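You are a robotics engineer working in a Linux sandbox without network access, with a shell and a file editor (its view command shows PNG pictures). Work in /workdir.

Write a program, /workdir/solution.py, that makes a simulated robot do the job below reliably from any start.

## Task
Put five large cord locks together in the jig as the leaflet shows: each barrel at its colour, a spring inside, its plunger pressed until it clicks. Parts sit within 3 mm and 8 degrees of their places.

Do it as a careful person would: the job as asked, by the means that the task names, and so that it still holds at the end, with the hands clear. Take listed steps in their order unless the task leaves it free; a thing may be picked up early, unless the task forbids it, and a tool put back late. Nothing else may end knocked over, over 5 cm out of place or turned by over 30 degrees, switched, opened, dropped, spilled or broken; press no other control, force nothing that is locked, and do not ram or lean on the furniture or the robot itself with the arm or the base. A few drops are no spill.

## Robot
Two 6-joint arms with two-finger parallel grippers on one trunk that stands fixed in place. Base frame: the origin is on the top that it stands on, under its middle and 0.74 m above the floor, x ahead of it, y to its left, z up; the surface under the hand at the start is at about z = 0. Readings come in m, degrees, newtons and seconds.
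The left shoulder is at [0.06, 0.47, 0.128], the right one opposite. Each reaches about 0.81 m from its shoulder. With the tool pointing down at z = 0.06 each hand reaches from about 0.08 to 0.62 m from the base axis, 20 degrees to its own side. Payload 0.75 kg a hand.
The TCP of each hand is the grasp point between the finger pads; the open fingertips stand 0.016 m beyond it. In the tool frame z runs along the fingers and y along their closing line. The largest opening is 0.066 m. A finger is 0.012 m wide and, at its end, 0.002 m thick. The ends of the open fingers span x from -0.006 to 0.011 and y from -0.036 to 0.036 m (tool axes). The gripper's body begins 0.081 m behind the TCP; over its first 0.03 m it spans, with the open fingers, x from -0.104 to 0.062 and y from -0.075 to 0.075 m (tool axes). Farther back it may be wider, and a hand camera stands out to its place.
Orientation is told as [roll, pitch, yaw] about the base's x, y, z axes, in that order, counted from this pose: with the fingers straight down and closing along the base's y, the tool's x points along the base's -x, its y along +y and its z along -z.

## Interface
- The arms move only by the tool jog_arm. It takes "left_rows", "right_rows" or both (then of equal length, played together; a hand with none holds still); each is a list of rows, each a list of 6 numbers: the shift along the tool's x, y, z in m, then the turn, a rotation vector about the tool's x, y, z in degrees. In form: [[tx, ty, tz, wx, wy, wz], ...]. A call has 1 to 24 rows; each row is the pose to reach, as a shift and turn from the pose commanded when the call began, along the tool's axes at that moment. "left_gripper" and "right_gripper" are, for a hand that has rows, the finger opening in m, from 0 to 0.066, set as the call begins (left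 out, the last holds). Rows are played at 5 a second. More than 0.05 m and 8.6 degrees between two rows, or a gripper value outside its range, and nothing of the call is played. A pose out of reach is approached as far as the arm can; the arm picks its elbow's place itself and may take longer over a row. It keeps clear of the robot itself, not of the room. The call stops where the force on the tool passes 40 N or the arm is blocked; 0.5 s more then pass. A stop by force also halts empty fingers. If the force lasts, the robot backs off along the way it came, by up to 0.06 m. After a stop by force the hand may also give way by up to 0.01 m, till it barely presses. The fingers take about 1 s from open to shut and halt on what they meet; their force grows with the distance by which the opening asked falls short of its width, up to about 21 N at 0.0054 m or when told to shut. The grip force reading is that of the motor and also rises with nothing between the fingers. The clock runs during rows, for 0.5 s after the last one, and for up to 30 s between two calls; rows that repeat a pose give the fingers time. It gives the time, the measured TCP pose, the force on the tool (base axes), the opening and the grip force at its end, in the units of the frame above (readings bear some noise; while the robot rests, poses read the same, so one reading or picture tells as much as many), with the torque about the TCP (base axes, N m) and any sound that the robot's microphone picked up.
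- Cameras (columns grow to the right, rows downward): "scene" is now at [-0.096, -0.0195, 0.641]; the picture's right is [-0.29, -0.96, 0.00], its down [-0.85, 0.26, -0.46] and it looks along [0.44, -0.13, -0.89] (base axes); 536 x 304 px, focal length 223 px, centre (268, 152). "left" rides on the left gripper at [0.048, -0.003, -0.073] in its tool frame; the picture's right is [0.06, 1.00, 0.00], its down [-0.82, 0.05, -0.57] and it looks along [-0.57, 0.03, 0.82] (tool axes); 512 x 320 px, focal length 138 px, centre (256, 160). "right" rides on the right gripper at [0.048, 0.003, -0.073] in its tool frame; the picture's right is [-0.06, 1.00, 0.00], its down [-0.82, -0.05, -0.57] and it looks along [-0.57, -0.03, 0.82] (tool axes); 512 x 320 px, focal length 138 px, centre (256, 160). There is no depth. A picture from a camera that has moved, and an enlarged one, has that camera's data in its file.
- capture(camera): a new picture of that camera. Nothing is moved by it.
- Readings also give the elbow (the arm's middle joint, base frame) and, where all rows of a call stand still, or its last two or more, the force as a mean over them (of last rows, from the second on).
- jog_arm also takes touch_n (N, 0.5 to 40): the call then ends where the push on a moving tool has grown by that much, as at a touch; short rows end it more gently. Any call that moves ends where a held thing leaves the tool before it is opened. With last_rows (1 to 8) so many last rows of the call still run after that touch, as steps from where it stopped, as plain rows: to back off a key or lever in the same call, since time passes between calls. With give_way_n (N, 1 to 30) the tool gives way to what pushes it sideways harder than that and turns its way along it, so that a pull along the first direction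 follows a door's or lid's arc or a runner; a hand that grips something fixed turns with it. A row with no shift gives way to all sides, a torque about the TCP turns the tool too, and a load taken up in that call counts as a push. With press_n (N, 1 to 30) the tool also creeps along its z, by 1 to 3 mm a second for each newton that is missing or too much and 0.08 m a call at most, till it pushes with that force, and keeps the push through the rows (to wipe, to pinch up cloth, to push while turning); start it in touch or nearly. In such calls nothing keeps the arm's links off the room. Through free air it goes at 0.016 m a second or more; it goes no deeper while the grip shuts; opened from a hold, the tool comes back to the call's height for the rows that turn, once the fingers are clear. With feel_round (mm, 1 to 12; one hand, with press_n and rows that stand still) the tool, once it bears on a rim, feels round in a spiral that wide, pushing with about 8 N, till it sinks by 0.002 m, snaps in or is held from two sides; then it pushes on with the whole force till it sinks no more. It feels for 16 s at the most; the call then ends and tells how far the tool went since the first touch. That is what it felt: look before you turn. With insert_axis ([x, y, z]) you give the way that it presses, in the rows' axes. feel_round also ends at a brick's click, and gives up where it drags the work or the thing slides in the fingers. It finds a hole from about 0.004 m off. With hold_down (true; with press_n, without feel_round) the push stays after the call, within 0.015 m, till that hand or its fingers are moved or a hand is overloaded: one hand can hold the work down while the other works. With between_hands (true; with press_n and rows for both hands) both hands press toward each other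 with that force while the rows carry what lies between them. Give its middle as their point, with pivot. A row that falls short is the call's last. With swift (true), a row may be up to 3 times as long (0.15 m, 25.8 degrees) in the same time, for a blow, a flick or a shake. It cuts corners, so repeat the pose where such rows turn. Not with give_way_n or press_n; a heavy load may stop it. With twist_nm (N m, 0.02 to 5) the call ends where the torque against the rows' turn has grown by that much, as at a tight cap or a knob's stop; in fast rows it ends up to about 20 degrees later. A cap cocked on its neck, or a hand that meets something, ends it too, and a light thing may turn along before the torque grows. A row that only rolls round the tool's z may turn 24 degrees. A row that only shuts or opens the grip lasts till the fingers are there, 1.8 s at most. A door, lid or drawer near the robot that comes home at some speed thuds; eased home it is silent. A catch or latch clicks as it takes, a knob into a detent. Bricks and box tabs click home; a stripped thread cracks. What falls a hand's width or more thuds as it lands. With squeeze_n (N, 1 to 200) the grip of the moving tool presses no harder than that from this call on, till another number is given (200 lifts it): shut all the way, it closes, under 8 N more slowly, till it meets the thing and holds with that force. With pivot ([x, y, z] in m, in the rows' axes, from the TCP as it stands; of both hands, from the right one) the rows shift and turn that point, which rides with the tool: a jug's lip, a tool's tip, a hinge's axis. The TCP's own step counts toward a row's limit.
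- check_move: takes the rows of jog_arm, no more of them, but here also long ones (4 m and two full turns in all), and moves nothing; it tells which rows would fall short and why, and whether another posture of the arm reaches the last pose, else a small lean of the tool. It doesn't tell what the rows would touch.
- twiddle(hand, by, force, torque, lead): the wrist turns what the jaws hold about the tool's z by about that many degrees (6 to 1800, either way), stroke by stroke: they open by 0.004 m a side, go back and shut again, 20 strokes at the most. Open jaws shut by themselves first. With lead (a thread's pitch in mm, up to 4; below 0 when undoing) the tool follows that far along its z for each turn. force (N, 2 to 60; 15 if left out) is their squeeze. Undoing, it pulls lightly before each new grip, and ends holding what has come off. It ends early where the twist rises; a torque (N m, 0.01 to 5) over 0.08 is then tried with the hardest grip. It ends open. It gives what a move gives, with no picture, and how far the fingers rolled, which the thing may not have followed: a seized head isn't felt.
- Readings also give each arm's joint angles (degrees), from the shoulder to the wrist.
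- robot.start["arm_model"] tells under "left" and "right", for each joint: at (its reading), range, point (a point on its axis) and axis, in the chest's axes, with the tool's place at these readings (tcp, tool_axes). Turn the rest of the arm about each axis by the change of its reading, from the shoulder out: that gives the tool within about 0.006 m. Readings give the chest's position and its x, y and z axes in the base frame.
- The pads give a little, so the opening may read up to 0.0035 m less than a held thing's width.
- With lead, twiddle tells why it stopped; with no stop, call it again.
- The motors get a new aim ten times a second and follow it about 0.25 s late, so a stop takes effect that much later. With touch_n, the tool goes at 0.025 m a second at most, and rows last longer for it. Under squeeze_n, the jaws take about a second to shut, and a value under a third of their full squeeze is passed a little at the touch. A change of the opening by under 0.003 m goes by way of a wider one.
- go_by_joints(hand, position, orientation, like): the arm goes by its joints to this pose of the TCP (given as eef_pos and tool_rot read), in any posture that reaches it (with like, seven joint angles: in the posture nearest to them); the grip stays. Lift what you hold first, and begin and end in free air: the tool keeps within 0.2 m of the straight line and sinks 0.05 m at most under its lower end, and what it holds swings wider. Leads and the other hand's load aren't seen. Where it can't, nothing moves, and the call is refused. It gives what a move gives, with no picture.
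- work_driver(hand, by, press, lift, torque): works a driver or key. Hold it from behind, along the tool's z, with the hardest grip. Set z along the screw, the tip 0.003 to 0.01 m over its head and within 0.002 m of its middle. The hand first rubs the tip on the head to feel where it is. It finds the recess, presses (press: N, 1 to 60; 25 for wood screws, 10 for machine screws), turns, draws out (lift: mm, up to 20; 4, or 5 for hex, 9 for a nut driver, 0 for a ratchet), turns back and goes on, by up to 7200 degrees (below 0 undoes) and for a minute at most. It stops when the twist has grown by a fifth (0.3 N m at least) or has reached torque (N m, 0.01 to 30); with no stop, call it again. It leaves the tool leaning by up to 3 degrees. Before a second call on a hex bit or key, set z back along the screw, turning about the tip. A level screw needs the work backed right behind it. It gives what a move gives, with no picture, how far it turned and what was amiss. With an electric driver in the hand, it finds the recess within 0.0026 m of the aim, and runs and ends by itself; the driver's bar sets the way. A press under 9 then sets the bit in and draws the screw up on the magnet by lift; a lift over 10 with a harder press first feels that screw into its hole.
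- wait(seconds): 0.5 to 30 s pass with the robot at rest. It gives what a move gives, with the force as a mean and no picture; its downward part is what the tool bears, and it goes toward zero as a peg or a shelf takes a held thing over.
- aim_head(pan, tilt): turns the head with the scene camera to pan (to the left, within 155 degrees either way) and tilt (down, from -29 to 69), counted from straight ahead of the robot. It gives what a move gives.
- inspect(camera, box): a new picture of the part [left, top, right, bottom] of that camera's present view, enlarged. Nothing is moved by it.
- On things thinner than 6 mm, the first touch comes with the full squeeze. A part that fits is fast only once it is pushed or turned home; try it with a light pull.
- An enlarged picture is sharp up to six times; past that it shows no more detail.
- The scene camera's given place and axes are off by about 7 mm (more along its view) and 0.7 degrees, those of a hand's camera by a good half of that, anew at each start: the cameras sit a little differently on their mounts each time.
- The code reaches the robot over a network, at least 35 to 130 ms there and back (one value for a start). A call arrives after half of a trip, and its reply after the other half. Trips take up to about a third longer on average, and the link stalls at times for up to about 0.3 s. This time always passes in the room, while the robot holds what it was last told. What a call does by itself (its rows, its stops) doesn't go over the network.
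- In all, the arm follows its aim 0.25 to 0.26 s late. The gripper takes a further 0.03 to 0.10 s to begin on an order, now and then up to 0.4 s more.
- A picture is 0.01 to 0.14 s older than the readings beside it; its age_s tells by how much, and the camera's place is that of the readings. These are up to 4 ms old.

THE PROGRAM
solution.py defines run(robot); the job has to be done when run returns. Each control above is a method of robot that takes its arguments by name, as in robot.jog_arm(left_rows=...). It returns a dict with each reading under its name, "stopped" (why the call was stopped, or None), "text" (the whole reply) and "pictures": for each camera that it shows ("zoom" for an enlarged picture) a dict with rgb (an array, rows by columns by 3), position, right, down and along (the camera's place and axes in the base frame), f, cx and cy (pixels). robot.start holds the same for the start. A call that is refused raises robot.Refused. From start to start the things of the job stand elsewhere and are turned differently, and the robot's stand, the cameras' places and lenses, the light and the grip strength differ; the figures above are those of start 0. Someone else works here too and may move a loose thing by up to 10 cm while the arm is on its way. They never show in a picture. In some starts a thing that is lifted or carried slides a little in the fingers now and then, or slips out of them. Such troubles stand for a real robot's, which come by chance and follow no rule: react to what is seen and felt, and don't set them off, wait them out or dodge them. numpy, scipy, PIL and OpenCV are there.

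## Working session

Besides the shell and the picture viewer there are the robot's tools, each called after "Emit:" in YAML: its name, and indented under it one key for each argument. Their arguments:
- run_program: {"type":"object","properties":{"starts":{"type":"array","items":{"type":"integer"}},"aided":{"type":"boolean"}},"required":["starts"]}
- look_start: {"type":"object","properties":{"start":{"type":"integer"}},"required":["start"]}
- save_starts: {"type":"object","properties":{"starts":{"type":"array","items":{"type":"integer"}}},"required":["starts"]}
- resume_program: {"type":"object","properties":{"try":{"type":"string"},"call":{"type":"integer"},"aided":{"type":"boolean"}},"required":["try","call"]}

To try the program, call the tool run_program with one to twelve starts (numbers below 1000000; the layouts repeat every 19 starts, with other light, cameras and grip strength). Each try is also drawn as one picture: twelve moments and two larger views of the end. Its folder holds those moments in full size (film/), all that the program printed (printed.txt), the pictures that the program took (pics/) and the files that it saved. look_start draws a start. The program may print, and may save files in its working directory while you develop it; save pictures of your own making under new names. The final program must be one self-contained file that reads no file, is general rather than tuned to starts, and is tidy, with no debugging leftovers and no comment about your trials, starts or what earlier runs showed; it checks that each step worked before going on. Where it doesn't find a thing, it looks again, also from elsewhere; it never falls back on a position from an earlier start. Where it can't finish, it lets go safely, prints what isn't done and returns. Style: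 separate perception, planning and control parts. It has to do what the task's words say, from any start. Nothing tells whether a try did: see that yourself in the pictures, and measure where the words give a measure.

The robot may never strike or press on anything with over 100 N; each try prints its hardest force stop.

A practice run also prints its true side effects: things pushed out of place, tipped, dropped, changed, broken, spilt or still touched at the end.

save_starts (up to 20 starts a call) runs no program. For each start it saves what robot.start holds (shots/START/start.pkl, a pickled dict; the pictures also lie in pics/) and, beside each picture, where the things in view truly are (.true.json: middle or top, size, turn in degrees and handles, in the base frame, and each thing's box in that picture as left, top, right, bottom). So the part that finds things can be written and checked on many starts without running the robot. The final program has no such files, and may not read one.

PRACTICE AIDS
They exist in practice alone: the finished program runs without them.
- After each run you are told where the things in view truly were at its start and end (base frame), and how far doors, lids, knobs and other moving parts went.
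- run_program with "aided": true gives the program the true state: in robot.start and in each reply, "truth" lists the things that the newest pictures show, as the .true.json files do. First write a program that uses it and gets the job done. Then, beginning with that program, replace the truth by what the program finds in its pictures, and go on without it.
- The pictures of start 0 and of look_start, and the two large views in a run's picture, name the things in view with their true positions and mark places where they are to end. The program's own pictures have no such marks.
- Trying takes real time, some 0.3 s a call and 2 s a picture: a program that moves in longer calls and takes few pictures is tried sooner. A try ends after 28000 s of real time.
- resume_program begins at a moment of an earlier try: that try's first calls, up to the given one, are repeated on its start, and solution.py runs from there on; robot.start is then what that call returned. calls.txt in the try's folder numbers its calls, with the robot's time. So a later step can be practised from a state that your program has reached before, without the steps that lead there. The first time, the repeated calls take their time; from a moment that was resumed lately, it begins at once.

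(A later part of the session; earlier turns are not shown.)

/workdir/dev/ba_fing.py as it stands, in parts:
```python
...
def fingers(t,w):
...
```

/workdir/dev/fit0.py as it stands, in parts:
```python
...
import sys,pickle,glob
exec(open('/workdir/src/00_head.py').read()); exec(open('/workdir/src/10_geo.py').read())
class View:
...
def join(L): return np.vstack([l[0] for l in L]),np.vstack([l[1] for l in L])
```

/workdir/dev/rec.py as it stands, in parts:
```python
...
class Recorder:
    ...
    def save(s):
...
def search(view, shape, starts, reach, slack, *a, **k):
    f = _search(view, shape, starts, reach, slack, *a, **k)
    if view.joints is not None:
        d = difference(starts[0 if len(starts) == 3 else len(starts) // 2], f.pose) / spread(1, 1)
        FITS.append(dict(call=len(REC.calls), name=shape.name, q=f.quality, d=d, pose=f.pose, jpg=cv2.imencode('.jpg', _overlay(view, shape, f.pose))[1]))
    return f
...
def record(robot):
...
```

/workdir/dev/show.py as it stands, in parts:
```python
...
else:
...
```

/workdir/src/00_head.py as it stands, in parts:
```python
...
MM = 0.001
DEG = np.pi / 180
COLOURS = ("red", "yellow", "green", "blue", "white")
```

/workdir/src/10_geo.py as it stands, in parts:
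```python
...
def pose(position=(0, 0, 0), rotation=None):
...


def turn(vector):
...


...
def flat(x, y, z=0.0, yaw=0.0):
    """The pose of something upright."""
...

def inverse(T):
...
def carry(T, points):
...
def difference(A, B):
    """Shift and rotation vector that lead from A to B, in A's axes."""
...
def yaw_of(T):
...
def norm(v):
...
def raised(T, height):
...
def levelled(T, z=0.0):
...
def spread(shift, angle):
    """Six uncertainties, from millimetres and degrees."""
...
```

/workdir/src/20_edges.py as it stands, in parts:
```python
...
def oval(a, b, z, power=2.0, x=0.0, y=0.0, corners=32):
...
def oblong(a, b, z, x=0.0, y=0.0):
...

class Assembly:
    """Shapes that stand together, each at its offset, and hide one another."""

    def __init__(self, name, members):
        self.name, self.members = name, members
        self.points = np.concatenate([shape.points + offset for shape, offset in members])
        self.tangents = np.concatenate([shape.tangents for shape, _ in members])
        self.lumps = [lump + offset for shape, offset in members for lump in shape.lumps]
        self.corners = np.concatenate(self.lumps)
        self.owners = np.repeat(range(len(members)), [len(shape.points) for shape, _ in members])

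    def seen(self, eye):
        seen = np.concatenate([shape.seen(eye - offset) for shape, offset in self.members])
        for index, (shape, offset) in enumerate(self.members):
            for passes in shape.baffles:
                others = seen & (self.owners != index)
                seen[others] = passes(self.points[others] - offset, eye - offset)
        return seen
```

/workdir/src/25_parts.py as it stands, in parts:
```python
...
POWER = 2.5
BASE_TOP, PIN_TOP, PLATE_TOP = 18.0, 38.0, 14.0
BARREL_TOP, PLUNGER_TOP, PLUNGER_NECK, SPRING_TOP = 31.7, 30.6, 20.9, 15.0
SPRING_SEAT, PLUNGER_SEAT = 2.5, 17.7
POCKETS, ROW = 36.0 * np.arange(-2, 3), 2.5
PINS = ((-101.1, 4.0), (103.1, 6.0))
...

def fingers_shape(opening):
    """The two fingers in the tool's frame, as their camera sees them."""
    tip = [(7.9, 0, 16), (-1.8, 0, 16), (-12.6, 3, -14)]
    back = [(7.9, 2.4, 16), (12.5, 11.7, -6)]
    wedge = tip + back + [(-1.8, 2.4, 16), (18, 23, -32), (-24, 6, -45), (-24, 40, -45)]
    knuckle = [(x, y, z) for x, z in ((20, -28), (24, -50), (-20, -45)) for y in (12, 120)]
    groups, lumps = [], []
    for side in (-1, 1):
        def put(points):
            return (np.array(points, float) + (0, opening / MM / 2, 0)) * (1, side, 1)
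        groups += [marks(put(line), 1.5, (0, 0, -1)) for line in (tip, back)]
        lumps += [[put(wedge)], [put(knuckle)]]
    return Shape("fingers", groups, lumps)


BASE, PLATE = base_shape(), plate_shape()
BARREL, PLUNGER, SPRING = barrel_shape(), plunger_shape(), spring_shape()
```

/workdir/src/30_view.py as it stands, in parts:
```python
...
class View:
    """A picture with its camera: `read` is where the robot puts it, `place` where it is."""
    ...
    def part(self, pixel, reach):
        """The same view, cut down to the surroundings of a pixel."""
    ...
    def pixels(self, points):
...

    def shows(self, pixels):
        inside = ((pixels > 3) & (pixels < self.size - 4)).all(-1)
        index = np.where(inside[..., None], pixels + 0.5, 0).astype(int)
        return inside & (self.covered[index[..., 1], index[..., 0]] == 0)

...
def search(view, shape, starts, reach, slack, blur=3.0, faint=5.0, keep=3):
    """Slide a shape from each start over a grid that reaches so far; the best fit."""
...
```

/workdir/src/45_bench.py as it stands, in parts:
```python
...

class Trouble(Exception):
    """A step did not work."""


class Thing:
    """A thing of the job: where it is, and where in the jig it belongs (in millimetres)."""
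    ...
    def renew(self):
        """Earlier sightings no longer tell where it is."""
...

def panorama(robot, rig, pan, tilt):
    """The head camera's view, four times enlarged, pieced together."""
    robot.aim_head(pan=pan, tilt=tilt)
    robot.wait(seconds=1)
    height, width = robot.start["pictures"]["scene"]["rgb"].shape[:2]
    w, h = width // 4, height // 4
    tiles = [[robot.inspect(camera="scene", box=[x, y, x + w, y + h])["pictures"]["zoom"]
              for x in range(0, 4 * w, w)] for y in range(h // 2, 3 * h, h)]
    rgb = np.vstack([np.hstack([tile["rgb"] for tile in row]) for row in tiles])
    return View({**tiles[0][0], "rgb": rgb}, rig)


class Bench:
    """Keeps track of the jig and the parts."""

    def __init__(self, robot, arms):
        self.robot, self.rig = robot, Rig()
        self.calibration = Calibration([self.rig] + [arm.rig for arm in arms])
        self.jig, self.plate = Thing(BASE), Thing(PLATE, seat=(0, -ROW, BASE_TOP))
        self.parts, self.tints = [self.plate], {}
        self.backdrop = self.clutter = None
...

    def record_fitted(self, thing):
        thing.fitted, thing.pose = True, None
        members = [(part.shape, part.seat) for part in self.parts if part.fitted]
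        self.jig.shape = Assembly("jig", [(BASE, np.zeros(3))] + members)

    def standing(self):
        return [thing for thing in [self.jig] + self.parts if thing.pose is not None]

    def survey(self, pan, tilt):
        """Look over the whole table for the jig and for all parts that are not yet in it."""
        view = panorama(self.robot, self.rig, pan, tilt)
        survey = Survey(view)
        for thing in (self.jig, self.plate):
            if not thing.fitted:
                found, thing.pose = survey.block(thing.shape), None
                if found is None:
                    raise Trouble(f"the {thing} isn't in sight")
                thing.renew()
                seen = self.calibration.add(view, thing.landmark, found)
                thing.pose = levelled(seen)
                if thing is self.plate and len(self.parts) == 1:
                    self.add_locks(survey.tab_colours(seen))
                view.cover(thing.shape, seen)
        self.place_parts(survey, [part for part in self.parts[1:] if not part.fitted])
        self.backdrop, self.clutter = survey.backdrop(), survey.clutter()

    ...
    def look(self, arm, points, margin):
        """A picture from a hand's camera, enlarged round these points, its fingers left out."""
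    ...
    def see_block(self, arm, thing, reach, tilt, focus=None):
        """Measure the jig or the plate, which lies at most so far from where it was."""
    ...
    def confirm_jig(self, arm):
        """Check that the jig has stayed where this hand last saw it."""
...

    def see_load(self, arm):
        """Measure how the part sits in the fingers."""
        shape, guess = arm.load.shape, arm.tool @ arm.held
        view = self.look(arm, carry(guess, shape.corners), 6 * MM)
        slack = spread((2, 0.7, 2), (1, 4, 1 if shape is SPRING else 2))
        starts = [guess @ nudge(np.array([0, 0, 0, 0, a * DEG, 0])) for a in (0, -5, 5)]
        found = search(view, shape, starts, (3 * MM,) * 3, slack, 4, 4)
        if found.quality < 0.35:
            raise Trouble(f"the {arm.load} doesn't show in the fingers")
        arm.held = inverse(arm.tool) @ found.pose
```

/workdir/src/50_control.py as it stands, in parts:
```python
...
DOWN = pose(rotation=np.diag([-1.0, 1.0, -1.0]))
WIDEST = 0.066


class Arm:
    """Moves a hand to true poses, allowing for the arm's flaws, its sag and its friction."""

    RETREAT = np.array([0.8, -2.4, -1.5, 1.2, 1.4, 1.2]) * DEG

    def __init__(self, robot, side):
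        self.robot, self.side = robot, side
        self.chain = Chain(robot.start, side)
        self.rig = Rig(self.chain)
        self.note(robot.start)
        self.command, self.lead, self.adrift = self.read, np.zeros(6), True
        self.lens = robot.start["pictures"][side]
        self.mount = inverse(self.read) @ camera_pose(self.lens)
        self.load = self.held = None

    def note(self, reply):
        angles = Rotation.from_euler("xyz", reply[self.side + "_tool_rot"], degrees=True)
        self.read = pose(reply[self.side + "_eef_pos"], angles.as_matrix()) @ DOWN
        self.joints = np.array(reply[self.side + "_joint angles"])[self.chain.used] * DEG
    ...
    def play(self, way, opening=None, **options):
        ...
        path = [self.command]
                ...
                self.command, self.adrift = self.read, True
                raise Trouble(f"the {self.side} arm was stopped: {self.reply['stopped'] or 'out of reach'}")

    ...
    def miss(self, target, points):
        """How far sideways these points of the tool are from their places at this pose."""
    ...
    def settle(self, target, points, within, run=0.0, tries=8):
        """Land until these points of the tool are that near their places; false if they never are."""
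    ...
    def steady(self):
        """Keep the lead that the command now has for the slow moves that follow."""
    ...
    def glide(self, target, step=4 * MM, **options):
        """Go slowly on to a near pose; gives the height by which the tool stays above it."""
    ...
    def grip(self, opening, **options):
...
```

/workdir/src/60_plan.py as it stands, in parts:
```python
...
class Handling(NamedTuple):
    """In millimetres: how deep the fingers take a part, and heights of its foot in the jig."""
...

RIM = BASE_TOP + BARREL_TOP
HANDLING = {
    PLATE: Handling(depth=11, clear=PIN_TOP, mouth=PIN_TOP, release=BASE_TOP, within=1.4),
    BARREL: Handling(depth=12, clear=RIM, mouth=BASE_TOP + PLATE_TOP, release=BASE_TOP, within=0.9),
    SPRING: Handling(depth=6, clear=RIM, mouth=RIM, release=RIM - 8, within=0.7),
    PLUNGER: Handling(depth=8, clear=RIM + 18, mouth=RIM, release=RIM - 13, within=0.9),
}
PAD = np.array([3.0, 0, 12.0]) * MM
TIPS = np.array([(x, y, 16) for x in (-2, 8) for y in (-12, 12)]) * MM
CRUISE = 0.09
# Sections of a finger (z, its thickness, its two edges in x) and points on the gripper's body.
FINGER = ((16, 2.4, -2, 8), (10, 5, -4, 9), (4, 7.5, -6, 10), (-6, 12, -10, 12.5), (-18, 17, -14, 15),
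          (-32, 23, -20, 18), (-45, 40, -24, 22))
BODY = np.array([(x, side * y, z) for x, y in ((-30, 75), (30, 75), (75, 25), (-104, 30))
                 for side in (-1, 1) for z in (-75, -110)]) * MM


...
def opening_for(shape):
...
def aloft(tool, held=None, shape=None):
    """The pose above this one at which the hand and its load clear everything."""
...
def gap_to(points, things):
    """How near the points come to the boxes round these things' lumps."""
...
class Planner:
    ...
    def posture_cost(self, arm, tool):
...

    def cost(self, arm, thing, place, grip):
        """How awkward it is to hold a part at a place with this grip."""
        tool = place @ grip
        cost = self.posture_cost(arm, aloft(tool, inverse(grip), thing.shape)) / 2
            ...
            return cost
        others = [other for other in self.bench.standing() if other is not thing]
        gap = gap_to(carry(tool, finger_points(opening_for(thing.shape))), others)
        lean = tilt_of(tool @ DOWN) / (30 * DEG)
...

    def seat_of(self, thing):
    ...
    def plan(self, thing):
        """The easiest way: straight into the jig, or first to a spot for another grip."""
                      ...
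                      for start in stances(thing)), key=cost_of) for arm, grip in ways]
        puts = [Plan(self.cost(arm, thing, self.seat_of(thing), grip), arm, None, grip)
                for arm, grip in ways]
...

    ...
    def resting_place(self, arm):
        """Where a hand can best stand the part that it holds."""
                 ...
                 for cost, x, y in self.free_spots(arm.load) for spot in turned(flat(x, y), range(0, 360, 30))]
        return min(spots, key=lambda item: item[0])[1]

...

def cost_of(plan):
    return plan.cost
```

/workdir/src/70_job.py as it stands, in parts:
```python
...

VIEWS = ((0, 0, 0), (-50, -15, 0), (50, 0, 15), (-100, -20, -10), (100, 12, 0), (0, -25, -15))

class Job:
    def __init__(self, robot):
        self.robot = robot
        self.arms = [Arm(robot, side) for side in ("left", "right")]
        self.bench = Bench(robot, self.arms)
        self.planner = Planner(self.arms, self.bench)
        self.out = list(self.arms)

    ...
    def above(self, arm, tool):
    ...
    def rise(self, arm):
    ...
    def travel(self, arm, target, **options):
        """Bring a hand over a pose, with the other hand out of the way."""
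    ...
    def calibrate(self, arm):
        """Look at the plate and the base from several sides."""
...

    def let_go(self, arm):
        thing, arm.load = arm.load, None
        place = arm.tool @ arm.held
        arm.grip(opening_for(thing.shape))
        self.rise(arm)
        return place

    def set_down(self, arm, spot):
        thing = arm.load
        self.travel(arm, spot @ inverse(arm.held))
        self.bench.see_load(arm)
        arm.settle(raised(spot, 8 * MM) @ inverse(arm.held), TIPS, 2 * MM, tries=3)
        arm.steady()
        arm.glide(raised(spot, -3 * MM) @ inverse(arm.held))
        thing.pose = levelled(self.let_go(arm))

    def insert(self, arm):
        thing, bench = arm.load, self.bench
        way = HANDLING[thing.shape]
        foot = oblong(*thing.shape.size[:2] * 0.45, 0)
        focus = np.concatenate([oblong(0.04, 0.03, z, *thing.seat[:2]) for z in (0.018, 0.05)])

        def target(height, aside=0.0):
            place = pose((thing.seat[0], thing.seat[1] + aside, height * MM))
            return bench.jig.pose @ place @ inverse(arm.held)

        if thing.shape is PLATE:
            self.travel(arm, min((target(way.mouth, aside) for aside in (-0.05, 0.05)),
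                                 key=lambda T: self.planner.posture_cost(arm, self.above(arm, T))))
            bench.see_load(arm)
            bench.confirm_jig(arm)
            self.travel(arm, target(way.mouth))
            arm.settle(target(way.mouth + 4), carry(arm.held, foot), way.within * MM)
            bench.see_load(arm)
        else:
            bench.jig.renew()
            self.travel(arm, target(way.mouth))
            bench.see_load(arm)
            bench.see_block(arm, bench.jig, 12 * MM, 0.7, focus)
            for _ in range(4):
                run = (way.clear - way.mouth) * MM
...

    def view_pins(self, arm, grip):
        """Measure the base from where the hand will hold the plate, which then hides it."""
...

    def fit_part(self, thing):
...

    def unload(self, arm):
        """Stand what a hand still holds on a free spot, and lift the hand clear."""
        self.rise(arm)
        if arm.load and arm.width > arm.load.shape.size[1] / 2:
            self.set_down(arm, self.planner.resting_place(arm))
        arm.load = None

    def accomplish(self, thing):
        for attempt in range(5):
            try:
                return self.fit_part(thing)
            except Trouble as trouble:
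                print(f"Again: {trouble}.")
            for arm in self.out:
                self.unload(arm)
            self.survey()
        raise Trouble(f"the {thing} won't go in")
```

```bash
cd /workdir && python3 - <<'E'
def sub(p,a,b,cnt=1):
    s=open(p).read(); assert a in s,(p,a); open(p,'w').write(s.replace(a,b,cnt))
def between(p,a,b,new):
    s=open(p).read(); i=s.index(a); j=s.index(b,i) if b else len(s); open(p,'w').write(s[:i]+new+s[j:])

# ---- geometry: one member of an assembly on its own
between('src/20_edges.py','class Assembly','', '''class Assembly:
    """Shapes that stand together, each at its offset, and hide one another."""

    def __init__(self, members, only=None):
        self.name, self.members = "jig", members
        self.points = np.concatenate([shape.points + offset for shape, offset in members])
        self.tangents = np.concatenate([shape.tangents for shape, _ in members])
        self.lumps = [lump + offset for shape, offset in members for lump in shape.lumps]
        self.corners = np.concatenate(self.lumps)
        self.owners = np.repeat(range(len(members)), [len(shape.points) for shape, _ in members])
        self.wanted = True if only is None else self.owners == only

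    def seen(self, eye):
        seen = np.concatenate([shape.seen(eye - offset) for shape, offset in self.members])
        seen &= self.wanted
        for index, (shape, offset) in enumerate(self.members):
            for passes in shape.baffles:
                others = seen & (self.owners != index)
                seen[others] = passes(self.points[others] - offset, eye - offset)
        return seen


''')

# ---- the link to the robot
sub('src/00_head.py','''COLOURS = ("red", "yellow", "green", "blue", "white")
''','''COLOURS = ("red", "yellow", "green", "blue", "white")


class Trouble(Exception):
    """A step did not work."""
''')
sub('src/45_bench.py','''class Trouble(Exception):
    """A step did not work."""


''','')
sub('src/50_control.py','''WIDEST = 0.066

''','''WIDEST = 0.066


class Link:
    """The robot's controls, with a count of the clicks that its microphone has picked up."""

    def __init__(self, robot):
        self.robot, self.start, self.clicks = robot, robot.start, 0

    def __getattr__(self, control):
        def call(**arguments):
            try:
                reply = getattr(self.robot, control)(**arguments)
            except self.robot.Refused as refusal:
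                raise Trouble(f"{control} was refused: {refusal}") from None
            sounds = str(reply.get("heard"))
            self.clicks += sounds.count("snap") + sounds.count("click") - sounds.count("pop")
            return reply
        return call

''')
sub('src/50_control.py','''                raise Trouble(f"the {self.side} arm was stopped: {self.reply['stopped'] or 'out of reach'}")''',
'''                raise Trouble(self.reply["stopped"] or f"the {self.side} arm fell short")''')

# ---- bench
between('src/45_bench.py','def panorama','class Bench','''def panorama(robot, camera, rig, joints=None):
    """A camera's view, four times enlarged and pieced together, without its top and bottom."""
    height, width = robot.start["pictures"][camera]["rgb"].shape[:2]
    w, h = width // 4, height // 4
    tiles = [[robot.inspect(camera=camera, box=[x, y, x + w, y + h])["pictures"]["zoom"]
              for x in range(0, 4 * w, w)] for y in range(h // 2, 3 * h, h)]
    rgb = np.vstack([np.hstack([tile["rgb"] for tile in row]) for row in tiles])
    return View({**tiles[0][0], "rgb": rgb}, rig, joints)


''')
between('src/45_bench.py','    def record_fitted','    def standing','''    def members(self):
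        fitted = [(part.shape, part.seat) for part in self.parts if part.fitted]
        return [(BASE, np.zeros(3))] + fitted

    def record_fitted(self, thing):
        thing.fitted, thing.pose = True, None
        self.jig.shape = Assembly(self.members())

''')
sub('src/45_bench.py','''        view = panorama(self.robot, self.rig, pan, tilt)
''','''        self.robot.aim_head(pan=pan, tilt=tilt)
        self.robot.wait(seconds=1)
        view = panorama(self.robot, "scene", self.rig)
''')
between('src/45_bench.py','    def see_load','','''    def see_load(self, arm):
        """Measure how the part sits in the fingers."""
        shape, guess = arm.load.shape, arm.tool @ arm.held
        view = self.look(arm, carry(guess, shape.corners), 7 * MM)
        if shape is SPRING:
            found = search(view, shape, [guess], (7 * MM, 7 * MM, 0), spread((2, 2, 0.6), 0.6), 2, 4)
        else:
            starts = [arm.tool @ swung(angle) @ arm.held for angle in (0, -5, 5, -11, 11)]
            found = search(view, shape, starts, (4 * MM,) * 3, spread((2, 1, 2), (1, 4, 2)), 4, 4)
        if found.quality < 0.35:
            raise Trouble(f"the {arm.load} doesn't show in the fingers")
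        arm.held = inverse(arm.tool) @ found.pose

    def see_seated(self, arm, thing):
        """Whether a part that has just been let go sits at its place in the jig."""
        shape, jig = thing.shape, self.jig
        members = self.members() + [(shape, thing.seat)]
        view = self.look(arm, carry(jig.pose, self.surroundings(thing)), 6 * MM)
        T = search(view, Assembly(members), [jig.pose], (5 * MM,) * 3, spread(5, 0.7), 4, 8).pose
        if shape is SPRING:
            view.cover_all_but(carry(T, oval(10.9, 7.9, RIM - 1, POWER, POCKETS[0]) * MM
                                     + (thing.seat[0] - POCKETS[0] * MM, 0, 0)))
            seat = T @ pose(thing.seat)
            found = search(view, shape, [seat], (1.5 * MM, 1.5 * MM, 0), spread(1, 2), 2, 3)
            return found.quality > 0.5
        found = search(view, Assembly(members, only=len(members) - 1), [T], (MM, MM, 6 * MM),
                       spread((1, 1, 4), 0.3), 3, 4)
        gap = (inverse(T) @ found.pose @ pose(thing.seat))[:3, 3] - thing.seat
        return found.quality > 0.4 and abs(gap).max() < 3 * MM

    @staticmethod
    def surroundings(thing):
        """Points of the jig round a part's place."""
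        if thing.shape is PLATE:
            return BASE.corners
        return np.concatenate([oblong(0.04, 0.03, z * MM, *thing.seat[:2]) for z in (BASE_TOP, RIM)])


''')
sub('src/45_bench.py','''            view.cover_all_but(carry(T, oval(10.9, 7.9, RIM - 1, POWER, POCKETS[0]) * MM
                                     + (thing.seat[0] - POCKETS[0] * MM, 0, 0)))
''','''            view.cover_all_but(carry(T, oval(10.9, 7.9, RIM - 1, POWER, thing.seat[0] / MM) * MM))
''')
sub('src/30_view.py','''    def shows(self''','''    def cover_all_but(self, points):
        window = np.zeros_like(self.covered)
        cv2.fillConvexPoly(window, cv2.convexHull(np.round(self.pixels(points)).astype(np.int32)), 1)
        self.covered[cv2.erode(window, np.ones((5, 5))) == 0] = 1

    def shows(self''')
sub('src/25_parts.py','POCKETS, ROW =','RIM = BASE_TOP + BARREL_TOP\nPOCKETS, ROW =')
sub('src/25_parts.py','''def fingers_shape(opening):''','''PAD = np.array([3.0, 0, 12.0]) * MM


def swung(angle):
    """A turn by so many degrees about the line between the finger pads, in the tool's frame."""
    return pose(PAD, turn((0, angle * DEG, 0))) @ pose(-PAD)


def fingers_shape(opening):''')
sub('src/60_plan.py','RIM = BASE_TOP + BARREL_TOP\n','')
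sub('src/60_plan.py','PAD = np.array([3.0, 0, 12.0]) * MM\n','')
sub('src/60_plan.py','SPRING: Handling(depth=6, clear=RIM, mouth=RIM, release=RIM - 8, within=0.7)','SPRING: Handling(depth=6, clear=RIM, mouth=RIM, release=RIM - 6, within=1.0)')
sub('src/60_plan.py','release=RIM - 13, within=0.9','release=RIM - 14, within=0.9')
sub('src/60_plan.py','''    def cost(self, arm, thing, place, grip):
        """How awkward it is to hold a part at a place with this grip."""
''','''    def cost(self, arm, thing, place, grip, crowded=True):
        """How awkward it is to hold a part at a place with this grip."""
''')
sub('src/60_plan.py','''        others = [other for other in self.bench.standing() if other is not thing]
        gap = gap_to(carry(tool''','''        others = [other for other in self.bench.standing() if other is not thing and crowded]
        gap = gap_to(carry(tool''')
sub('src/60_plan.py','self.seat_of(thing), grip), arm, None, grip)','self.seat_of(thing), grip, False), arm, None, grip)')
sub('src/60_plan.py','''

def cost_of(plan):''','''
    def overhead(self, arm, point):
        """A pose, turned little from the present one, whose camera looks straight down on a point."""
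        poses = []
        for yaw, lean in itertools.product((0, -45, 45, -90, 90, 180), range(-30, 31, 10)):
            tool = flat(0, 0, 0, yaw_of(arm.tool @ DOWN) + yaw * DEG) @ DOWN @ swung(lean)
            camera = tool @ arm.mount
            if -camera[2, 2] > np.cos(37 * DEG):
                tool = aloft(pose(np.r_[point[:2] - camera[:2, 3], 0]) @ tool)
                poses.append((self.posture_cost(arm, tool) + abs(yaw) / 90 + abs(lean) / 60, tool))
        return min(poses, key=cost_of)[1]


def cost_of(plan):''')
sub('src/60_plan.py','return plan.cost\n','return plan[0]\n')
sub('src/60_plan.py','min(spots, key=lambda item: item[0])[1]','min(spots, key=cost_of)[1]')

# ---- job
sub('src/70_job.py','''        self.robot = robot
        self.arms = [Arm(robot, side) for side in ("left", "right")]
        self.bench = Bench(robot, self.arms)
''','''        self.robot = Link(robot)
        self.arms = [Arm(self.robot, side) for side in ("left", "right")]
        self.bench = Bench(self.robot, self.arms)
''')
between('src/70_job.py','    def let_go','    def view_pins','''    def let_go(self, arm):
        """Open the fingers and lift the hand; gives where the part was left."""
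        thing, place = arm.load, arm.tool @ arm.held
        opening = opening_for(thing.shape)
        for _ in range(3):
            arm.grip(opening)
            if arm.width > opening - 4 * MM:
                break
            arm.glide(raised(arm.tool, 6 * MM))
        arm.load = None
        self.rise(arm)
        return place

    def set_down(self, arm, spot):
        thing = arm.load
        self.travel(arm, spot @ inverse(arm.held))
        self.bench.see_load(arm)
        arm.settle(raised(spot, 8 * MM) @ inverse(arm.held), TIPS, 2 * MM, tries=3)
        arm.steady()
        arm.glide(raised(spot, -3 * MM) @ inverse(arm.held))
        thing.pose = levelled(self.let_go(arm))

    # Putting a part into the jig

    def over_seat(self, arm, height, aside=0.0):
        """The tool's pose that has the held part's foot over its place, so many millimetres high."""
        x, y, _ = arm.load.seat
        return self.bench.jig.pose @ pose((x, y + aside, height * MM)) @ inverse(arm.held)

    def approach(self, arm):
        """Carry a part over its place, and find the jig from there."""
        thing, bench = arm.load, self.bench
        mouth = HANDLING[thing.shape].mouth
        if thing.shape is PLATE:
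            sides = [self.above(arm, self.over_seat(arm, mouth, aside)) for aside in (-0.05, 0.05)]
            self.travel(arm, min(sides, key=lambda T: self.planner.posture_cost(arm, T)))
            bench.see_load(arm)
            bench.confirm_jig(arm)
        self.travel(arm, self.over_seat(arm, mouth))
        bench.see_load(arm)
        if thing.shape is not PLATE:
            bench.jig.renew()
            bench.see_block(arm, bench.jig, 12 * MM, 0.7, bench.surroundings(thing))

    def align(self, arm):
        """Bring the part's foot to rest just over the mouth of its place."""
        thing, bench = arm.load, self.bench
        way, foot = HANDLING[thing.shape], oblong(*thing.shape.size[:2] * 0.45, 0)
        for _ in range(4):
            arm.settle(self.over_seat(arm, way.mouth + 4), carry(arm.held, foot),
                       0.8 * way.within * MM, (way.clear - way.mouth) * MM)
            bench.see_load(arm)
            if thing.shape is not PLATE:
                bench.see_block(arm, bench.jig, 4 * MM, 0.7, bench.surroundings(thing))
            if arm.miss(self.over_seat(arm, way.mouth + 4), carry(arm.held, foot)) < way.within * MM:
                break

    def enter(self, arm):
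        """Lower the part into the mouth; if it lands on the edge, lift it and aim again."""
        way = HANDLING[arm.load.shape]
        for _ in range(5):
            self.align(arm)
            arm.steady()
            if arm.glide(self.over_seat(arm, way.mouth - 6)) < 4 * MM:
                return
            self.rise(arm)
            self.bench.see_load(arm)
        raise Trouble(f"the {arm.load} doesn't enter its place")

    def press(self, arm):
        """Push a plunger down in small steps until it clicks; false if it doesn't."""
        clicks = self.robot.clicks
        for beyond in range(2, 24, 3):
            clicked = self.robot.clicks > clicks
            arm.glide(self.over_seat(arm, HANDLING[PLUNGER].release - beyond))
            if clicked or arm.force[2] > HARDEST_PUSH:
                break
        return self.robot.clicks > clicks

    def insert(self, arm):
        thing, bench = arm.load, self.bench
        self.approach(arm)
        self.enter(arm)
        clicked = True
        if thing.shape is PLUNGER:
            clicked = self.press(arm)
        elif thing.shape is not SPRING:
            arm.glide(self.over_seat(arm, HANDLING[thing.shape].release - 3))
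        self.let_go(arm)
        if thing.shape is SPRING:
            self.travel(arm, self.planner.overhead(arm, carry(bench.jig.pose, thing.seat)))
        seated = bench.see_seated(arm, thing)
        note("SEATED", thing, seated, clicked)
        bench.record_fitted(thing)

''')
sub('src/70_job.py','''VIEWS = (''','''HARDEST_PUSH = 25.0
VIEWS = (''')
between('src/70_job.py','    def unload','','''    def unload(self, arm):
        """Lift a hand clear, and stand what it still holds on a free spot."""
        if arm.load:
            arm.note(self.robot.wait(seconds=1))
            if arm.width < arm.load.shape.size[1] / 2:
                arm.load = None
        self.rise(arm)
        if arm.load:
            self.set_down(arm, self.planner.resting_place(arm))

    def accomplish(self, thing):
        for attempt in range(5):
            try:
                return self.fit_part(thing)
            except Trouble as trouble:
                print(f"Again: {trouble}.")
            for arm in self.out:
                self.unload(arm)
            self.survey()
        raise Trouble(f"the {thing} won't go in")
''')
E
cat > dev/x_full.py <<'E'


def run(robot):
    robot = record(robot)
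    try:
        job = Job(robot); job.survey()
        for arm in job.arms:
            job.calibrate(arm); note(arm.rig.flaws / np.r_[spread(1, 1), [DEG] * 10])
        note('missing', [str(t) for t in job.bench.parts if t.pose is None])
        for t in job.bench.parts:
            job.accomplish(t)
        job.survey()
    except Exception:
        note(traceback.format_exc()); print(traceback.format_exc()[-150:])
    robot.save()
E
python3 - <<'E'
p='/workdir/dev/rec.py'; s=open(p).read()
s=s.replace("difference(starts[0 if len(starts) == 3 else len(starts) // 2], f.pose)","difference(starts[0 if len(starts) == 1 or a[:1] == (4,) and len(reach) == 3 and reach[0] == reach[2] else len(starts) // 2], f.pose)")
s+='''_print = print
def print(*a):
    note('PRINT', *a); _print(' '.join(map(str, a))[:110])
_see_load = Bench.see_load
def see_load(self, arm):
    _see_load(self, arm); h = arm.held
    note('held', carry(h, (0, 0, arm.load.shape.size[2] / 2)) / MM, np.arctan2(h[:2, 2], -h[2, 2]) / DEG)
Bench.see_load = see_load
'''
open(p,'w').write(s)
E
dev/build.sh dev/rec.py dev/x_full.py
```

```text
(no output)
```

Emit:
run_program:
  starts: [0,1,2,3,4,5]
  aided: true

```text
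start 0: the program ran to its end; ended at 1106 s after 602 calls; force stops 0; side effects: none; picture: runs/018_start0/film.png
truly, at the start (base frame, m): jig base middle [0.24, -0.045, 0.019], turned -90.0 degrees; nest plate middle [0.12, -0.054, 0.007], turned -89.0 degrees; red lock barrel middle [0.182, 0.151, 0.016], turned 144.0 degrees; large coil spring middle [0.35, 0.082, 0.008], turned -84.0 degrees; yellow lock barrel middle [0.158, 0.099, 0.016], turned 151.0 degrees; large coil spring middle [0.323, -0.018, 0.008], turned -85.0 degrees; green lock barrel middle [0.128, 0.164, 0.016], turned -31.0 degrees; large coil spring middle [0.311, -0.14, 0.008], turned -177.0 degrees; blue lock barrel middle [0.335, 0.145, 0.016], turned 176.0 degrees; large coil spring middle [0.36, -0.12, 0.008], turned 12.0 degrees; white lock barrel middle [0.368, 0.031, 0.016], turned -17.0 degrees; large coil spring middle [0.225, -0.207, 0.008], turned -74.0 degrees; red lock plunger middle [0.253, -0.271, 0.016], turned -54.0 degrees; yellow lock plunger middle [0.328, -0.426, 0.016], turned -58.0 degrees; green lock plunger middle [0.062, -0.173, 0.016], turned -48.0 degrees; blue lock plunger middle [0.137, -0.302, 0.016], turned -51.0 degrees
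truly, at the end (base frame, m): jig base middle [0.24, -0.045, 0.019], turned -90.0 degrees; nest plate middle [0.238, -0.045, 0.025], turned -90.0 degrees; red lock barrel middle [0.24, 0.027, 0.034], turned -90.0 degrees; large coil spring middle [0.24, 0.027, 0.028], turned 94.0 degrees; yellow lock barrel middle [0.24, -0.009, 0.034], turned -90.0 degrees; green lock barrel middle [0.24, -0.045, 0.034], turned 89.0 degrees; large coil spring middle [0.24, -0.116, 0.028], turned 104.0 degrees; blue lock barrel middle [0.24, -0.081, 0.034], turned 90.0 degrees; white lock barrel middle [0.24, -0.116, 0.034], turned -90.0 degrees; large coil spring middle [0.24, -0.08, 0.028], turned -161.0 degrees; red lock plunger middle [0.24, 0.027, 0.051], turned 90.0 degrees; yellow lock plunger middle [0.24, -0.009, 0.051], turned -90.0 degrees; green lock plunger middle [0.24, -0.045, 0.051], turned 89.0 degrees; blue lock plunger middle [0.24, -0.081, 0.051], turned 90.0 degrees; white lock plunger middle [0.24, -0.116, 0.051], turned 89.0 degrees; idler gear middle [0.23, -0.565, 0.005], turned -90.0 degrees
Again: the base isn't where it was.
Again: the spring for the white lock isn't in sight.

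start 1: the program ran to its end; ended at 867 s after 499 calls; force stops 0; side effects: none; picture: runs/018_start1/film.png
truly, at the start (base frame, m): jig base middle [0.34, 0.005, 0.019], turned -90.0 degrees; nest plate middle [0.156, -0.019, 0.007], turned -94.0 degrees; red lock barrel middle [0.261, 0.274, 0.016], turned -126.0 degrees; large coil spring middle [0.347, 0.175, 0.008], turned 13.0 degrees; yellow lock barrel middle [0.208, 0.136, 0.016], turned 124.0 degrees; green lock barrel middle [0.38, 0.314, 0.016], turned 140.0 degrees; large coil spring middle [0.461, -0.05, 0.008], turned 12.0 degrees; blue lock barrel middle [0.356, 0.213, 0.016], turned -160.0 degrees; large coil spring middle [0.422, 0.013, 0.008], turned -102.0 degrees; white lock barrel middle [0.442, 0.177, 0.016], turned 127.0 degrees; large coil spring middle [0.419, -0.074, 0.008], turned 141.0 degrees; red lock plunger middle [0.417, -0.227, 0.016], turned -150.0 degrees; yellow lock plunger middle [0.381, -0.273, 0.016], turned -41.0 degrees; green lock plunger middle [0.291, -0.255, 0.016], turned 162.0 degrees; blue lock plunger middle [0.275, -0.315, 0.016], turned 94.0 degrees; white lock plunger middle [0.409, -0.148, 0.016], turned -145.0 degrees
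truly, at the end (base frame, m): jig base middle [0.34, 0.005, 0.019], turned -90.0 degrees; nest plate middle [0.338, 0.005, 0.025], turned -90.0 degrees; red lock barrel middle [0.34, 0.077, 0.034], turned -90.0 degrees; yellow lock barrel middle [0.34, 0.041, 0.034], turned 90.0 degrees; green lock barrel middle [0.34, 0.005, 0.034], turned -90.0 degrees; blue lock barrel middle [0.34, -0.031, 0.034], turned 90.0 degrees; large coil spring middle [0.34, 0.041, 0.028], turned -115.0 degrees; white lock barrel middle [0.341, -0.066, 0.034], turned 90.0 degrees; large coil spring middle [0.341, -0.066, 0.028], turned 45.0 degrees; red lock plunger middle [0.34, 0.077, 0.051], turned -90.0 degrees; yellow lock plunger middle [0.34, 0.041, 0.051], turned 90.0 degrees; green lock plunger middle [0.34, 0.005, 0.051], turned -90.0 degrees; blue lock plunger middle [0.34, -0.031, 0.051], turned -90.0 degrees; white lock plunger middle [0.341, -0.066, 0.051], turned 89.0 degrees; idler gear middle [0.33, -0.515, 0.005], turned -90.0 degrees; large gear middle [0.27, -0.6, 0.018], turned -90.0 degrees

start 2: the program ran to its end; ended at 1028 s after 593 calls; force stops 0; side effects: none; picture: runs/018_start2/film.png
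truly, at the start (base frame, m): jig base middle [0.34, 0.005, 0.019], turned -90.0 degrees; nest plate middle [0.161, -0.042, 0.007], turned -72.0 degrees; red lock barrel middle [0.385, 0.292, 0.016], turned 74.0 degrees; large coil spring middle [0.414, 0.17, 0.008], turned -121.0 degrees; yellow lock barrel middle [0.315, 0.158, 0.016], turned -167.0 degrees; large coil spring middle [0.423, 0.116, 0.008], turned -89.0 degrees; green lock barrel middle [0.151, 0.144, 0.016], turned -50.0 degrees; large coil spring middle [0.385, -0.162, 0.008], turned 85.0 degrees; blue lock barrel middle [0.407, 0.239, 0.016], turned 70.0 degrees; white lock barrel middle [0.476, 0.153, 0.016], turned 67.0 degrees; red lock plunger middle [0.437, -0.258, 0.016], turned 100.0 degrees; yellow lock plunger middle [0.477, -0.247, 0.016], turned -97.0 degrees; green lock plunger middle [0.34, -0.217, 0.016], turned 68.0 degrees; blue lock plunger middle [0.326, -0.359, 0.016], turned -30.0 degrees; white lock plunger middle [0.452, -0.154, 0.016], turned -76.0 degrees; leaflet middle [0.609, 0.005, 0.133], turned -90.0 degrees
truly, at the end (base frame, m): jig base middle [0.34, 0.005, 0.019], turned -90.0 degrees; nest plate middle [0.338, 0.005, 0.025], turned -90.0 degrees; red lock barrel middle [0.34, 0.077, 0.034], turned -90.0 degrees; large coil spring middle [0.34, 0.077, 0.028], turned 143.0 degrees; yellow lock barrel middle [0.34, 0.041, 0.034], turned 90.0 degrees; large coil spring middle [0.34, 0.041, 0.028], turned 176.0 degrees; green lock barrel middle [0.34, 0.004, 0.034], turned 90.0 degrees; large coil spring middle [0.34, -0.067, 0.028], turned -1.0 degrees; blue lock barrel middle [0.34, -0.031, 0.034], turned -90.0 degrees; white lock barrel middle [0.34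, -0.067, 0.034], turned -90.0 degrees; red lock plunger middle [0.34, 0.077, 0.051], turned -90.0 degrees; yellow lock plunger middle [0.34, 0.041, 0.051], turned -90.0 degrees; green lock plunger middle [0.34, 0.004, 0.051], turned -90.0 degrees; blue lock plunger middle [0.34, -0.031, 0.051], turned -91.0 degrees; white lock plunger middle [0.34, -0.067, 0.051], turned 89.0 degrees; idler gear middle [0.33, -0.515, 0.005], turned -90.0 degrees
Again: the blue barrel isn't where it was.

start 3: the program ran to its end; ended at 87 s after 43 calls; force stops 0; side effects: none; picture: runs/018_start3/film.png
truly, at the start (base frame, m): jig base middle [0.34, 0.055, 0.019], turned -90.0 degrees; nest plate middle [0.138, 0.077, 0.007], turned 94.0 degrees; red lock barrel middle [0.51, 0.356, 0.016], turned 133.0 degrees; large coil spring middle [0.453, 0.187, 0.008], turned 41.0 degrees; yellow lock barrel middle [0.204, 0.191, 0.016], turned 0.0 degrees; large coil spring middle [0.414, 0.252, 0.008], turned 175.0 degrees; green lock barrel middle [0.275, 0.327, 0.016], turned -10.0 degrees; large coil spring middle [0.465, 0.133, 0.008], turned 175.0 degrees; blue lock barrel middle [0.455, 0.363, 0.016], turned 98.0 degrees; large coil spring middle [0.429, 0.035, 0.008], turned 148.0 degrees; white lock barrel middle [0.27, 0.189, 0.016], turned 55.0 degrees; large coil spring middle [0.445, -0.046, 0.008], turned -50.0 degrees; red lock plunger middle [0.434, -0.144, 0.016], turned -104.0 degrees; yellow lock plunger middle [0.327, -0.112, 0.016], turned 30.0 degrees; green lock plunger middle [0.24, -0.052, 0.016], turned -140.0 degrees; blue lock plunger middle [0.277, -0.284, 0.016], turned 96.0 degrees
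truly, at the end (base frame, m): jig base middle [0.34, 0.055, 0.019], turned -90.0 degrees; nest plate middle [0.138, 0.077, 0.007], turned 94.0 degrees; red lock barrel middle [0.51, 0.356, 0.016], turned 133.0 degrees; large coil spring middle [0.453, 0.187, 0.008], turned 41.0 degrees; yellow lock barrel middle [0.204, 0.191, 0.016], turned 0.0 degrees; large coil spring middle [0.414, 0.252, 0.008], turned 175.0 degrees; green lock barrel middle [0.275, 0.327, 0.016], turned -10.0 degrees; large coil spring middle [0.465, 0.133, 0.008], turned 175.0 degrees; blue lock barrel middle [0.455, 0.363, 0.016], turned 98.0 degrees; large coil spring middle [0.429, 0.035, 0.008], turned 148.0 degrees; white lock barrel middle [0.27, 0.189, 0.016], turned 55.0 degrees; large coil spring middle [0.445, -0.046, 0.008], turned -50.0 degrees; red lock plunger middle [0.434, -0.144, 0.016], turned -104.0 degrees; yellow lock plunger middle [0.327, -0.112, 0.016], turned 30.0 degrees; green lock plunger middle [0.24, -0.052, 0.016], turned -140.0 degrees; blue lock plunger middle [0.277, -0.284, 0.016], turned 96.0 degrees
on.py", line 1090, in play
    raise Trouble(self.reply["stopped"] or f"the {self.side} arm fell short")
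<run_

start 4: the program ran to its end; ended at 1025 s after 579 calls; force stops 0; side effects: none; picture: runs/018_start4/film.png
truly, at the start (base frame, m): jig base middle [0.24, -0.045, 0.019], turned -90.0 degrees; nest plate middle [0.137, -0.099, 0.007], turned -102.0 degrees; red lock barrel middle [0.229, 0.183, 0.016], turned 80.0 degrees; large coil spring middle [0.365, 0.08, 0.008], turned -39.0 degrees; yellow lock barrel middle [0.128, 0.067, 0.016], turned 54.0 degrees; large coil spring middle [0.307, 0.07, 0.008], turned -167.0 degrees; green lock barrel middle [0.196, 0.126, 0.016], turned -130.0 degrees; large coil spring middle [0.35, -0.05, 0.008], turned -110.0 degrees; blue lock barrel middle [0.309, 0.141, 0.016], turned -26.0 degrees; large coil spring middle [0.296, -0.227, 0.008], turned 46.0 degrees; white lock barrel middle [0.261, 0.131, 0.016], turned 153.0 degrees; large coil spring middle [0.377, -0.102, 0.008], turned -28.0 degrees; red lock plunger middle [0.184, -0.304, 0.016], turned 106.0 degrees; yellow lock plunger middle [0.297, -0.36, 0.016], turned -14.0 degrees; green lock plunger middle [0.021, -0.289, 0.016], turned -48.0 degrees; blue lock plunger middle [0.163, -0.25, 0.016], turned 128.0 degrees
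truly, at the end (base frame, m): jig base middle [0.24, -0.045, 0.019], turned -90.0 degrees; nest plate middle [0.238, -0.045, 0.025], turned -90.0 degrees; red lock barrel middle [0.24, 0.028, 0.034], turned -90.0 degrees; large coil spring middle [0.24, 0.028, 0.028], turned 60.0 degrees; yellow lock barrel middle [0.24, -0.008, 0.034], turned -90.0 degrees; large coil spring middle [0.24, -0.009, 0.028], turned 104.0 degrees; green lock barrel middle [0.24, -0.044, 0.034], turned 89.0 degrees; large coil spring middle [0.24, -0.044, 0.028], turned 103.0 degrees; blue lock barrel middle [0.241, -0.08, 0.034], turned -90.0 degrees; large coil spring middle [0.24, -0.116, 0.028], turned -64.0 degrees; white lock barrel middle [0.24, -0.116, 0.034], turned -90.0 degrees; large coil spring middle [0.241, -0.08, 0.028], turned 48.0 degrees; red lock plunger middle [0.24, 0.028, 0.051], turned -90.0 degrees; yellow lock plunger middle [0.24, -0.008, 0.051], turned -90.0 degrees; green lock plunger middle [0.24, -0.044, 0.051], turned 89.0 degrees; blue lock plunger middle [0.241, -0.08, 0.051], turned -90.0 degrees

start 5: the program ran to its end; ended at 916 s after 521 calls; force stops 0; side effects: none; picture: runs/018_start5/film.png
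truly, at the start (base frame, m): jig base middle [0.34, 0.055, 0.019], turned -90.0 degrees; nest plate middle [0.148, 0.063, 0.007], turned -86.0 degrees; red lock barrel middle [0.254, 0.278, 0.016], turned -177.0 degrees; yellow lock barrel middle [0.221, 0.145, 0.016], turned 16.0 degrees; large coil spring middle [0.414, 0.117, 0.008], turned 11.0 degrees; green lock barrel middle [0.208, 0.35, 0.016], turned -131.0 degrees; blue lock barrel middle [0.44, 0.182, 0.016], turned -64.0 degrees; white lock barrel middle [0.33, 0.299, 0.016], turned 0.0 degrees; large coil spring middle [0.463, -0.045, 0.008], turned -72.0 degrees; red lock plunger middle [0.377, -0.126, 0.016], turned -54.0 degrees; yellow lock plunger middle [0.32, -0.215, 0.016], turned 155.0 degrees; green lock plunger middle [0.205, -0.141, 0.016], turned -119.0 degrees; blue lock plunger middle [0.136, -0.215, 0.016], turned 81.0 degrees; white lock plunger middle [0.211, -0.088, 0.016], turned 5.0 degrees; leaflet middle [0.605, 0.096, 0.133], turned -90.0 degrees; barrel carton middle [0.65, -0.285, 0.043], turned -86.0 degrees
truly, at the end (base frame, m): jig base middle [0.34, 0.055, 0.019], turned -90.0 degrees; nest plate middle [0.338, 0.055, 0.025], turned -90.0 degrees; red lock barrel middle [0.34, 0.127, 0.034], turned 90.0 degrees; yellow lock barrel middle [0.34, 0.091, 0.034], turned -90.0 degrees; large coil spring middle [0.34, 0.092, 0.028], turned -91.0 degrees; green lock barrel middle [0.34, 0.056, 0.034], turned 90.0 degrees; blue lock barrel middle [0.34, 0.02, 0.034], turned 90.0 degrees; white lock barrel middle [0.34, -0.016, 0.034], turned 90.0 degrees; large coil spring middle [0.34, -0.016, 0.028], turned 3.0 degrees; red lock plunger middle [0.34, 0.127, 0.051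], turned 89.0 degrees; yellow lock plunger middle [0.34, 0.091, 0.051], turned -90.0 degrees; green lock plunger middle [0.34, 0.056, 0.051], turned 91.0 degrees; blue lock plunger middle [0.34, 0.02, 0.051], turned -90.0 degrees; white lock plunger middle [0.34, -0.016, 0.051], turned -89.0 degrees; large gear middle [0.27, -0.55, 0.018], turned -90.0 degrees; idler gear middle [0.33, -0.465, 0.005], turned -90.0 degrees
```

```bash
cd /workdir && cat > dev/sum.py <<'E'
# usage: sum.py NNN  -> one digest per run
import sys,pickle,glob,numpy as np,collections,re
for d in sorted(glob.glob(f'/workdir/runs/{sys.argv[1]}*'),key=lambda d:int(d.split('start')[1].split('_')[0])):
    try: start,calls,fits,notes=pickle.load(open(d+'/log.pkl','rb'))
    except Exception as e: print(d,e); continue
    q=collections.defaultdict(list)
    for f in fits: q[f['name']].append((round(float(f['q']),2),f['call']))
    print(d.split('/')[-1],len(calls),'minq',' '.join(f"{k[:4]}:{min(v)[0]}@{min(v)[1]}" for k,v in q.items()))
    ev=[]
    for c,t in notes:
        if t.startswith('PRINT') or 'Traceback' in t: ev.append(f'{c} {t[-130:] if "Traceback" in t else t[6:90]}')
        if t.startswith('SEATED') and 'False' in t: ev.append(f'{c} {t}')
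        if t.startswith('missing') and len(t)>11: ev.append(t)
        m=re.match(r'PLAN (.*) cost (\S+) lean (\d+)',t)
        if m and float(m[2])>3: ev.append(f'{c} {m[1]} cost {m[2]} lean {m[3]}'+(' relay' if 'spot' in t else ''))
    snd=[(i,r['heard']) for i,(n,k,r) in enumerate(calls,1) if isinstance(r,dict) and 'heard' in r]
    F=max(np.linalg.norm(r[s+'_wrist_force']) for n,k,r in calls if isinstance(r,dict) and 'left_wrist_force' in r for s in('left','right'))
    print('   ',collections.Counter(s for i,s in snd).most_common(),[x for x in snd if x[1]!='snap'],'Fmax',round(F))
    for e in ev: print('   ',e)
E
python3 dev/sum.py 018; python3 dev/show.py 018_start3 15 50 | cut -c1-200 | tail -32
```

```text
018_start0 602 minq fing:0.93@20 nest:0.7@23 base:0.0@63 jig:0.63@256 barr:0.65@265 spri:0.6@359 plun:0.61@573
    [('snap', 5)] [] Fmax 30
    63 Again: the base isn't where it was.
    406 Again: the spring for the white lock isn't in sight.
018_start1 499 minq fing:0.98@20 nest:0.74@23 base:0.66@68 jig:0.63@366 barr:0.7@196 spri:0.54@272 plun:0.67@476
    [('snap', 5)] [] Fmax 24
    436 SEATED green plunger True False
018_start2 593 minq fing:0.96@39 nest:0.69@35 base:0.63@69 jig:0.59@381 barr:0.06@189 spri:0.52@335 plun:0.57@559
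    [('snap', 5)] [] Fmax 20
    189 Again: the blue barrel isn't where it was.
    456 SEATED red plunger True False
018_start3 43 minq fing:0.97@20 nest:0.68@40 base:0.74@26
    [] [] Fmax 9
    43 n play
    raise Trouble(self.reply["stopped"] or f"the {self.side} arm fell short")
<run_path>.Trouble: the right arm fell short

    43 on.py", line 1090, in play
    raise Trouble(self.reply["stopped"] or f"the {self.si
018_start4 579 minq fing:0.96@39 nest:0.7@52 base:0.71@66 jig:0.37@148 barr:0.57@119 spri:0.55@404 plun:0.55@545
    [('snap', 5)] [] Fmax 16
    148 SEATED red barrel False True
018_start5 521 minq fing:0.95@20 nest:0.64@23 base:0.66@66 jig:0.62@318 barr:0.71@165 spri:0.38@246 plun:0.63@376
    [('snap', 5)] [] Fmax 16
19 land l [-2.5 4. -4.4] [-0.3 0.8 0.] q [78. 16. 92. -0. 73. 0.]
20 fit fingers 0.97 [-1.3 0.1 -3.2 -0.1 -0.2 0.5]
21 fit nest plate 0.77 [9.1 9.9 -0.2 1.7 -0.6 3.6]
22 land l [-0.8 0.8 -1.9] [0.3 0.4 0.1] q [71. 5. 107. 16. 62. -61.]
23 fit nest plate 0.69 [-0.4 -0.4 1.1 0.6 0.6 0.2]
25 land l [-1.1 1.6 -3.7] [-0.8 0.3 -0.2] q [47. 22. 83. 14. 67. 40.]
26 fit base 0.74 [-0.4 1.6 0.9 0.3 -0.4 0.1]
28 land l [-1.3 1.2 -0.5] [0.6 0.4 0.2] q [63. 6. 106. 26. 69. -120.]
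29 fit nest plate 0.76 [-0.1 0. 0.3 -0. 0.3 0.]
31 land l [-1.3 1.2 -2.3] [-0.5 -0.1 -0.1] q [45. 29. 72. 15. 80. 90.]
32 fit base 0.89 [-1.9 -0.3 -1.8 -0.9 0.2 -0.]
34 land l [-0.8 1. -0.1] [-0.1 0.4 -0.2] q [93. -6. 122. -27. 48. 38.]
35 fit nest plate 0.74 [0.7 -1.4 -1.6 -0.7 -0.6 0.1]
35 [-0.8 -3.1 1.6 0.4 0.3 -0.4 1.2 0.5 -0.9 -2.5 -0.5 -1.4 -0.8 1.6 -0.9 0.5]
38 land r [0.5 -3.1 -6.4] [0. 1.3 0.1] q [82. 36. 59. 0. 76. -0.]
39 fit fingers 0.98 [-1.6 1.1 3. 0.1 0.3 -0.4]
40 fit nest plate 0.68 [27.5 3. 1.2 1. 1.1 -0.4]
41 land r [-2.3 -1.2 -4.2] [-0.5 0.2 -0.3] q [70. 50. 36. -11. 83. -41.]
42 fit base 0.79 [30.1 0.4 1.9 -2.1 -1.7 0.3]
43 Traceback (most recent call last): File "solution.py", line 1659, in run job.calibrate(arm); note(arm.rig.flaws / np.r_[spread(1, 1), [DEG] * 10]) ~~~~~~~~~~~~~^^^^^ File "solution.py", line 1412, 
43 PRINT on.py", line 1090, in play raise Trouble(self.reply["stopped"] or f"the {self.side} arm fell short") <run_path>.Trouble: the right arm fell short
```

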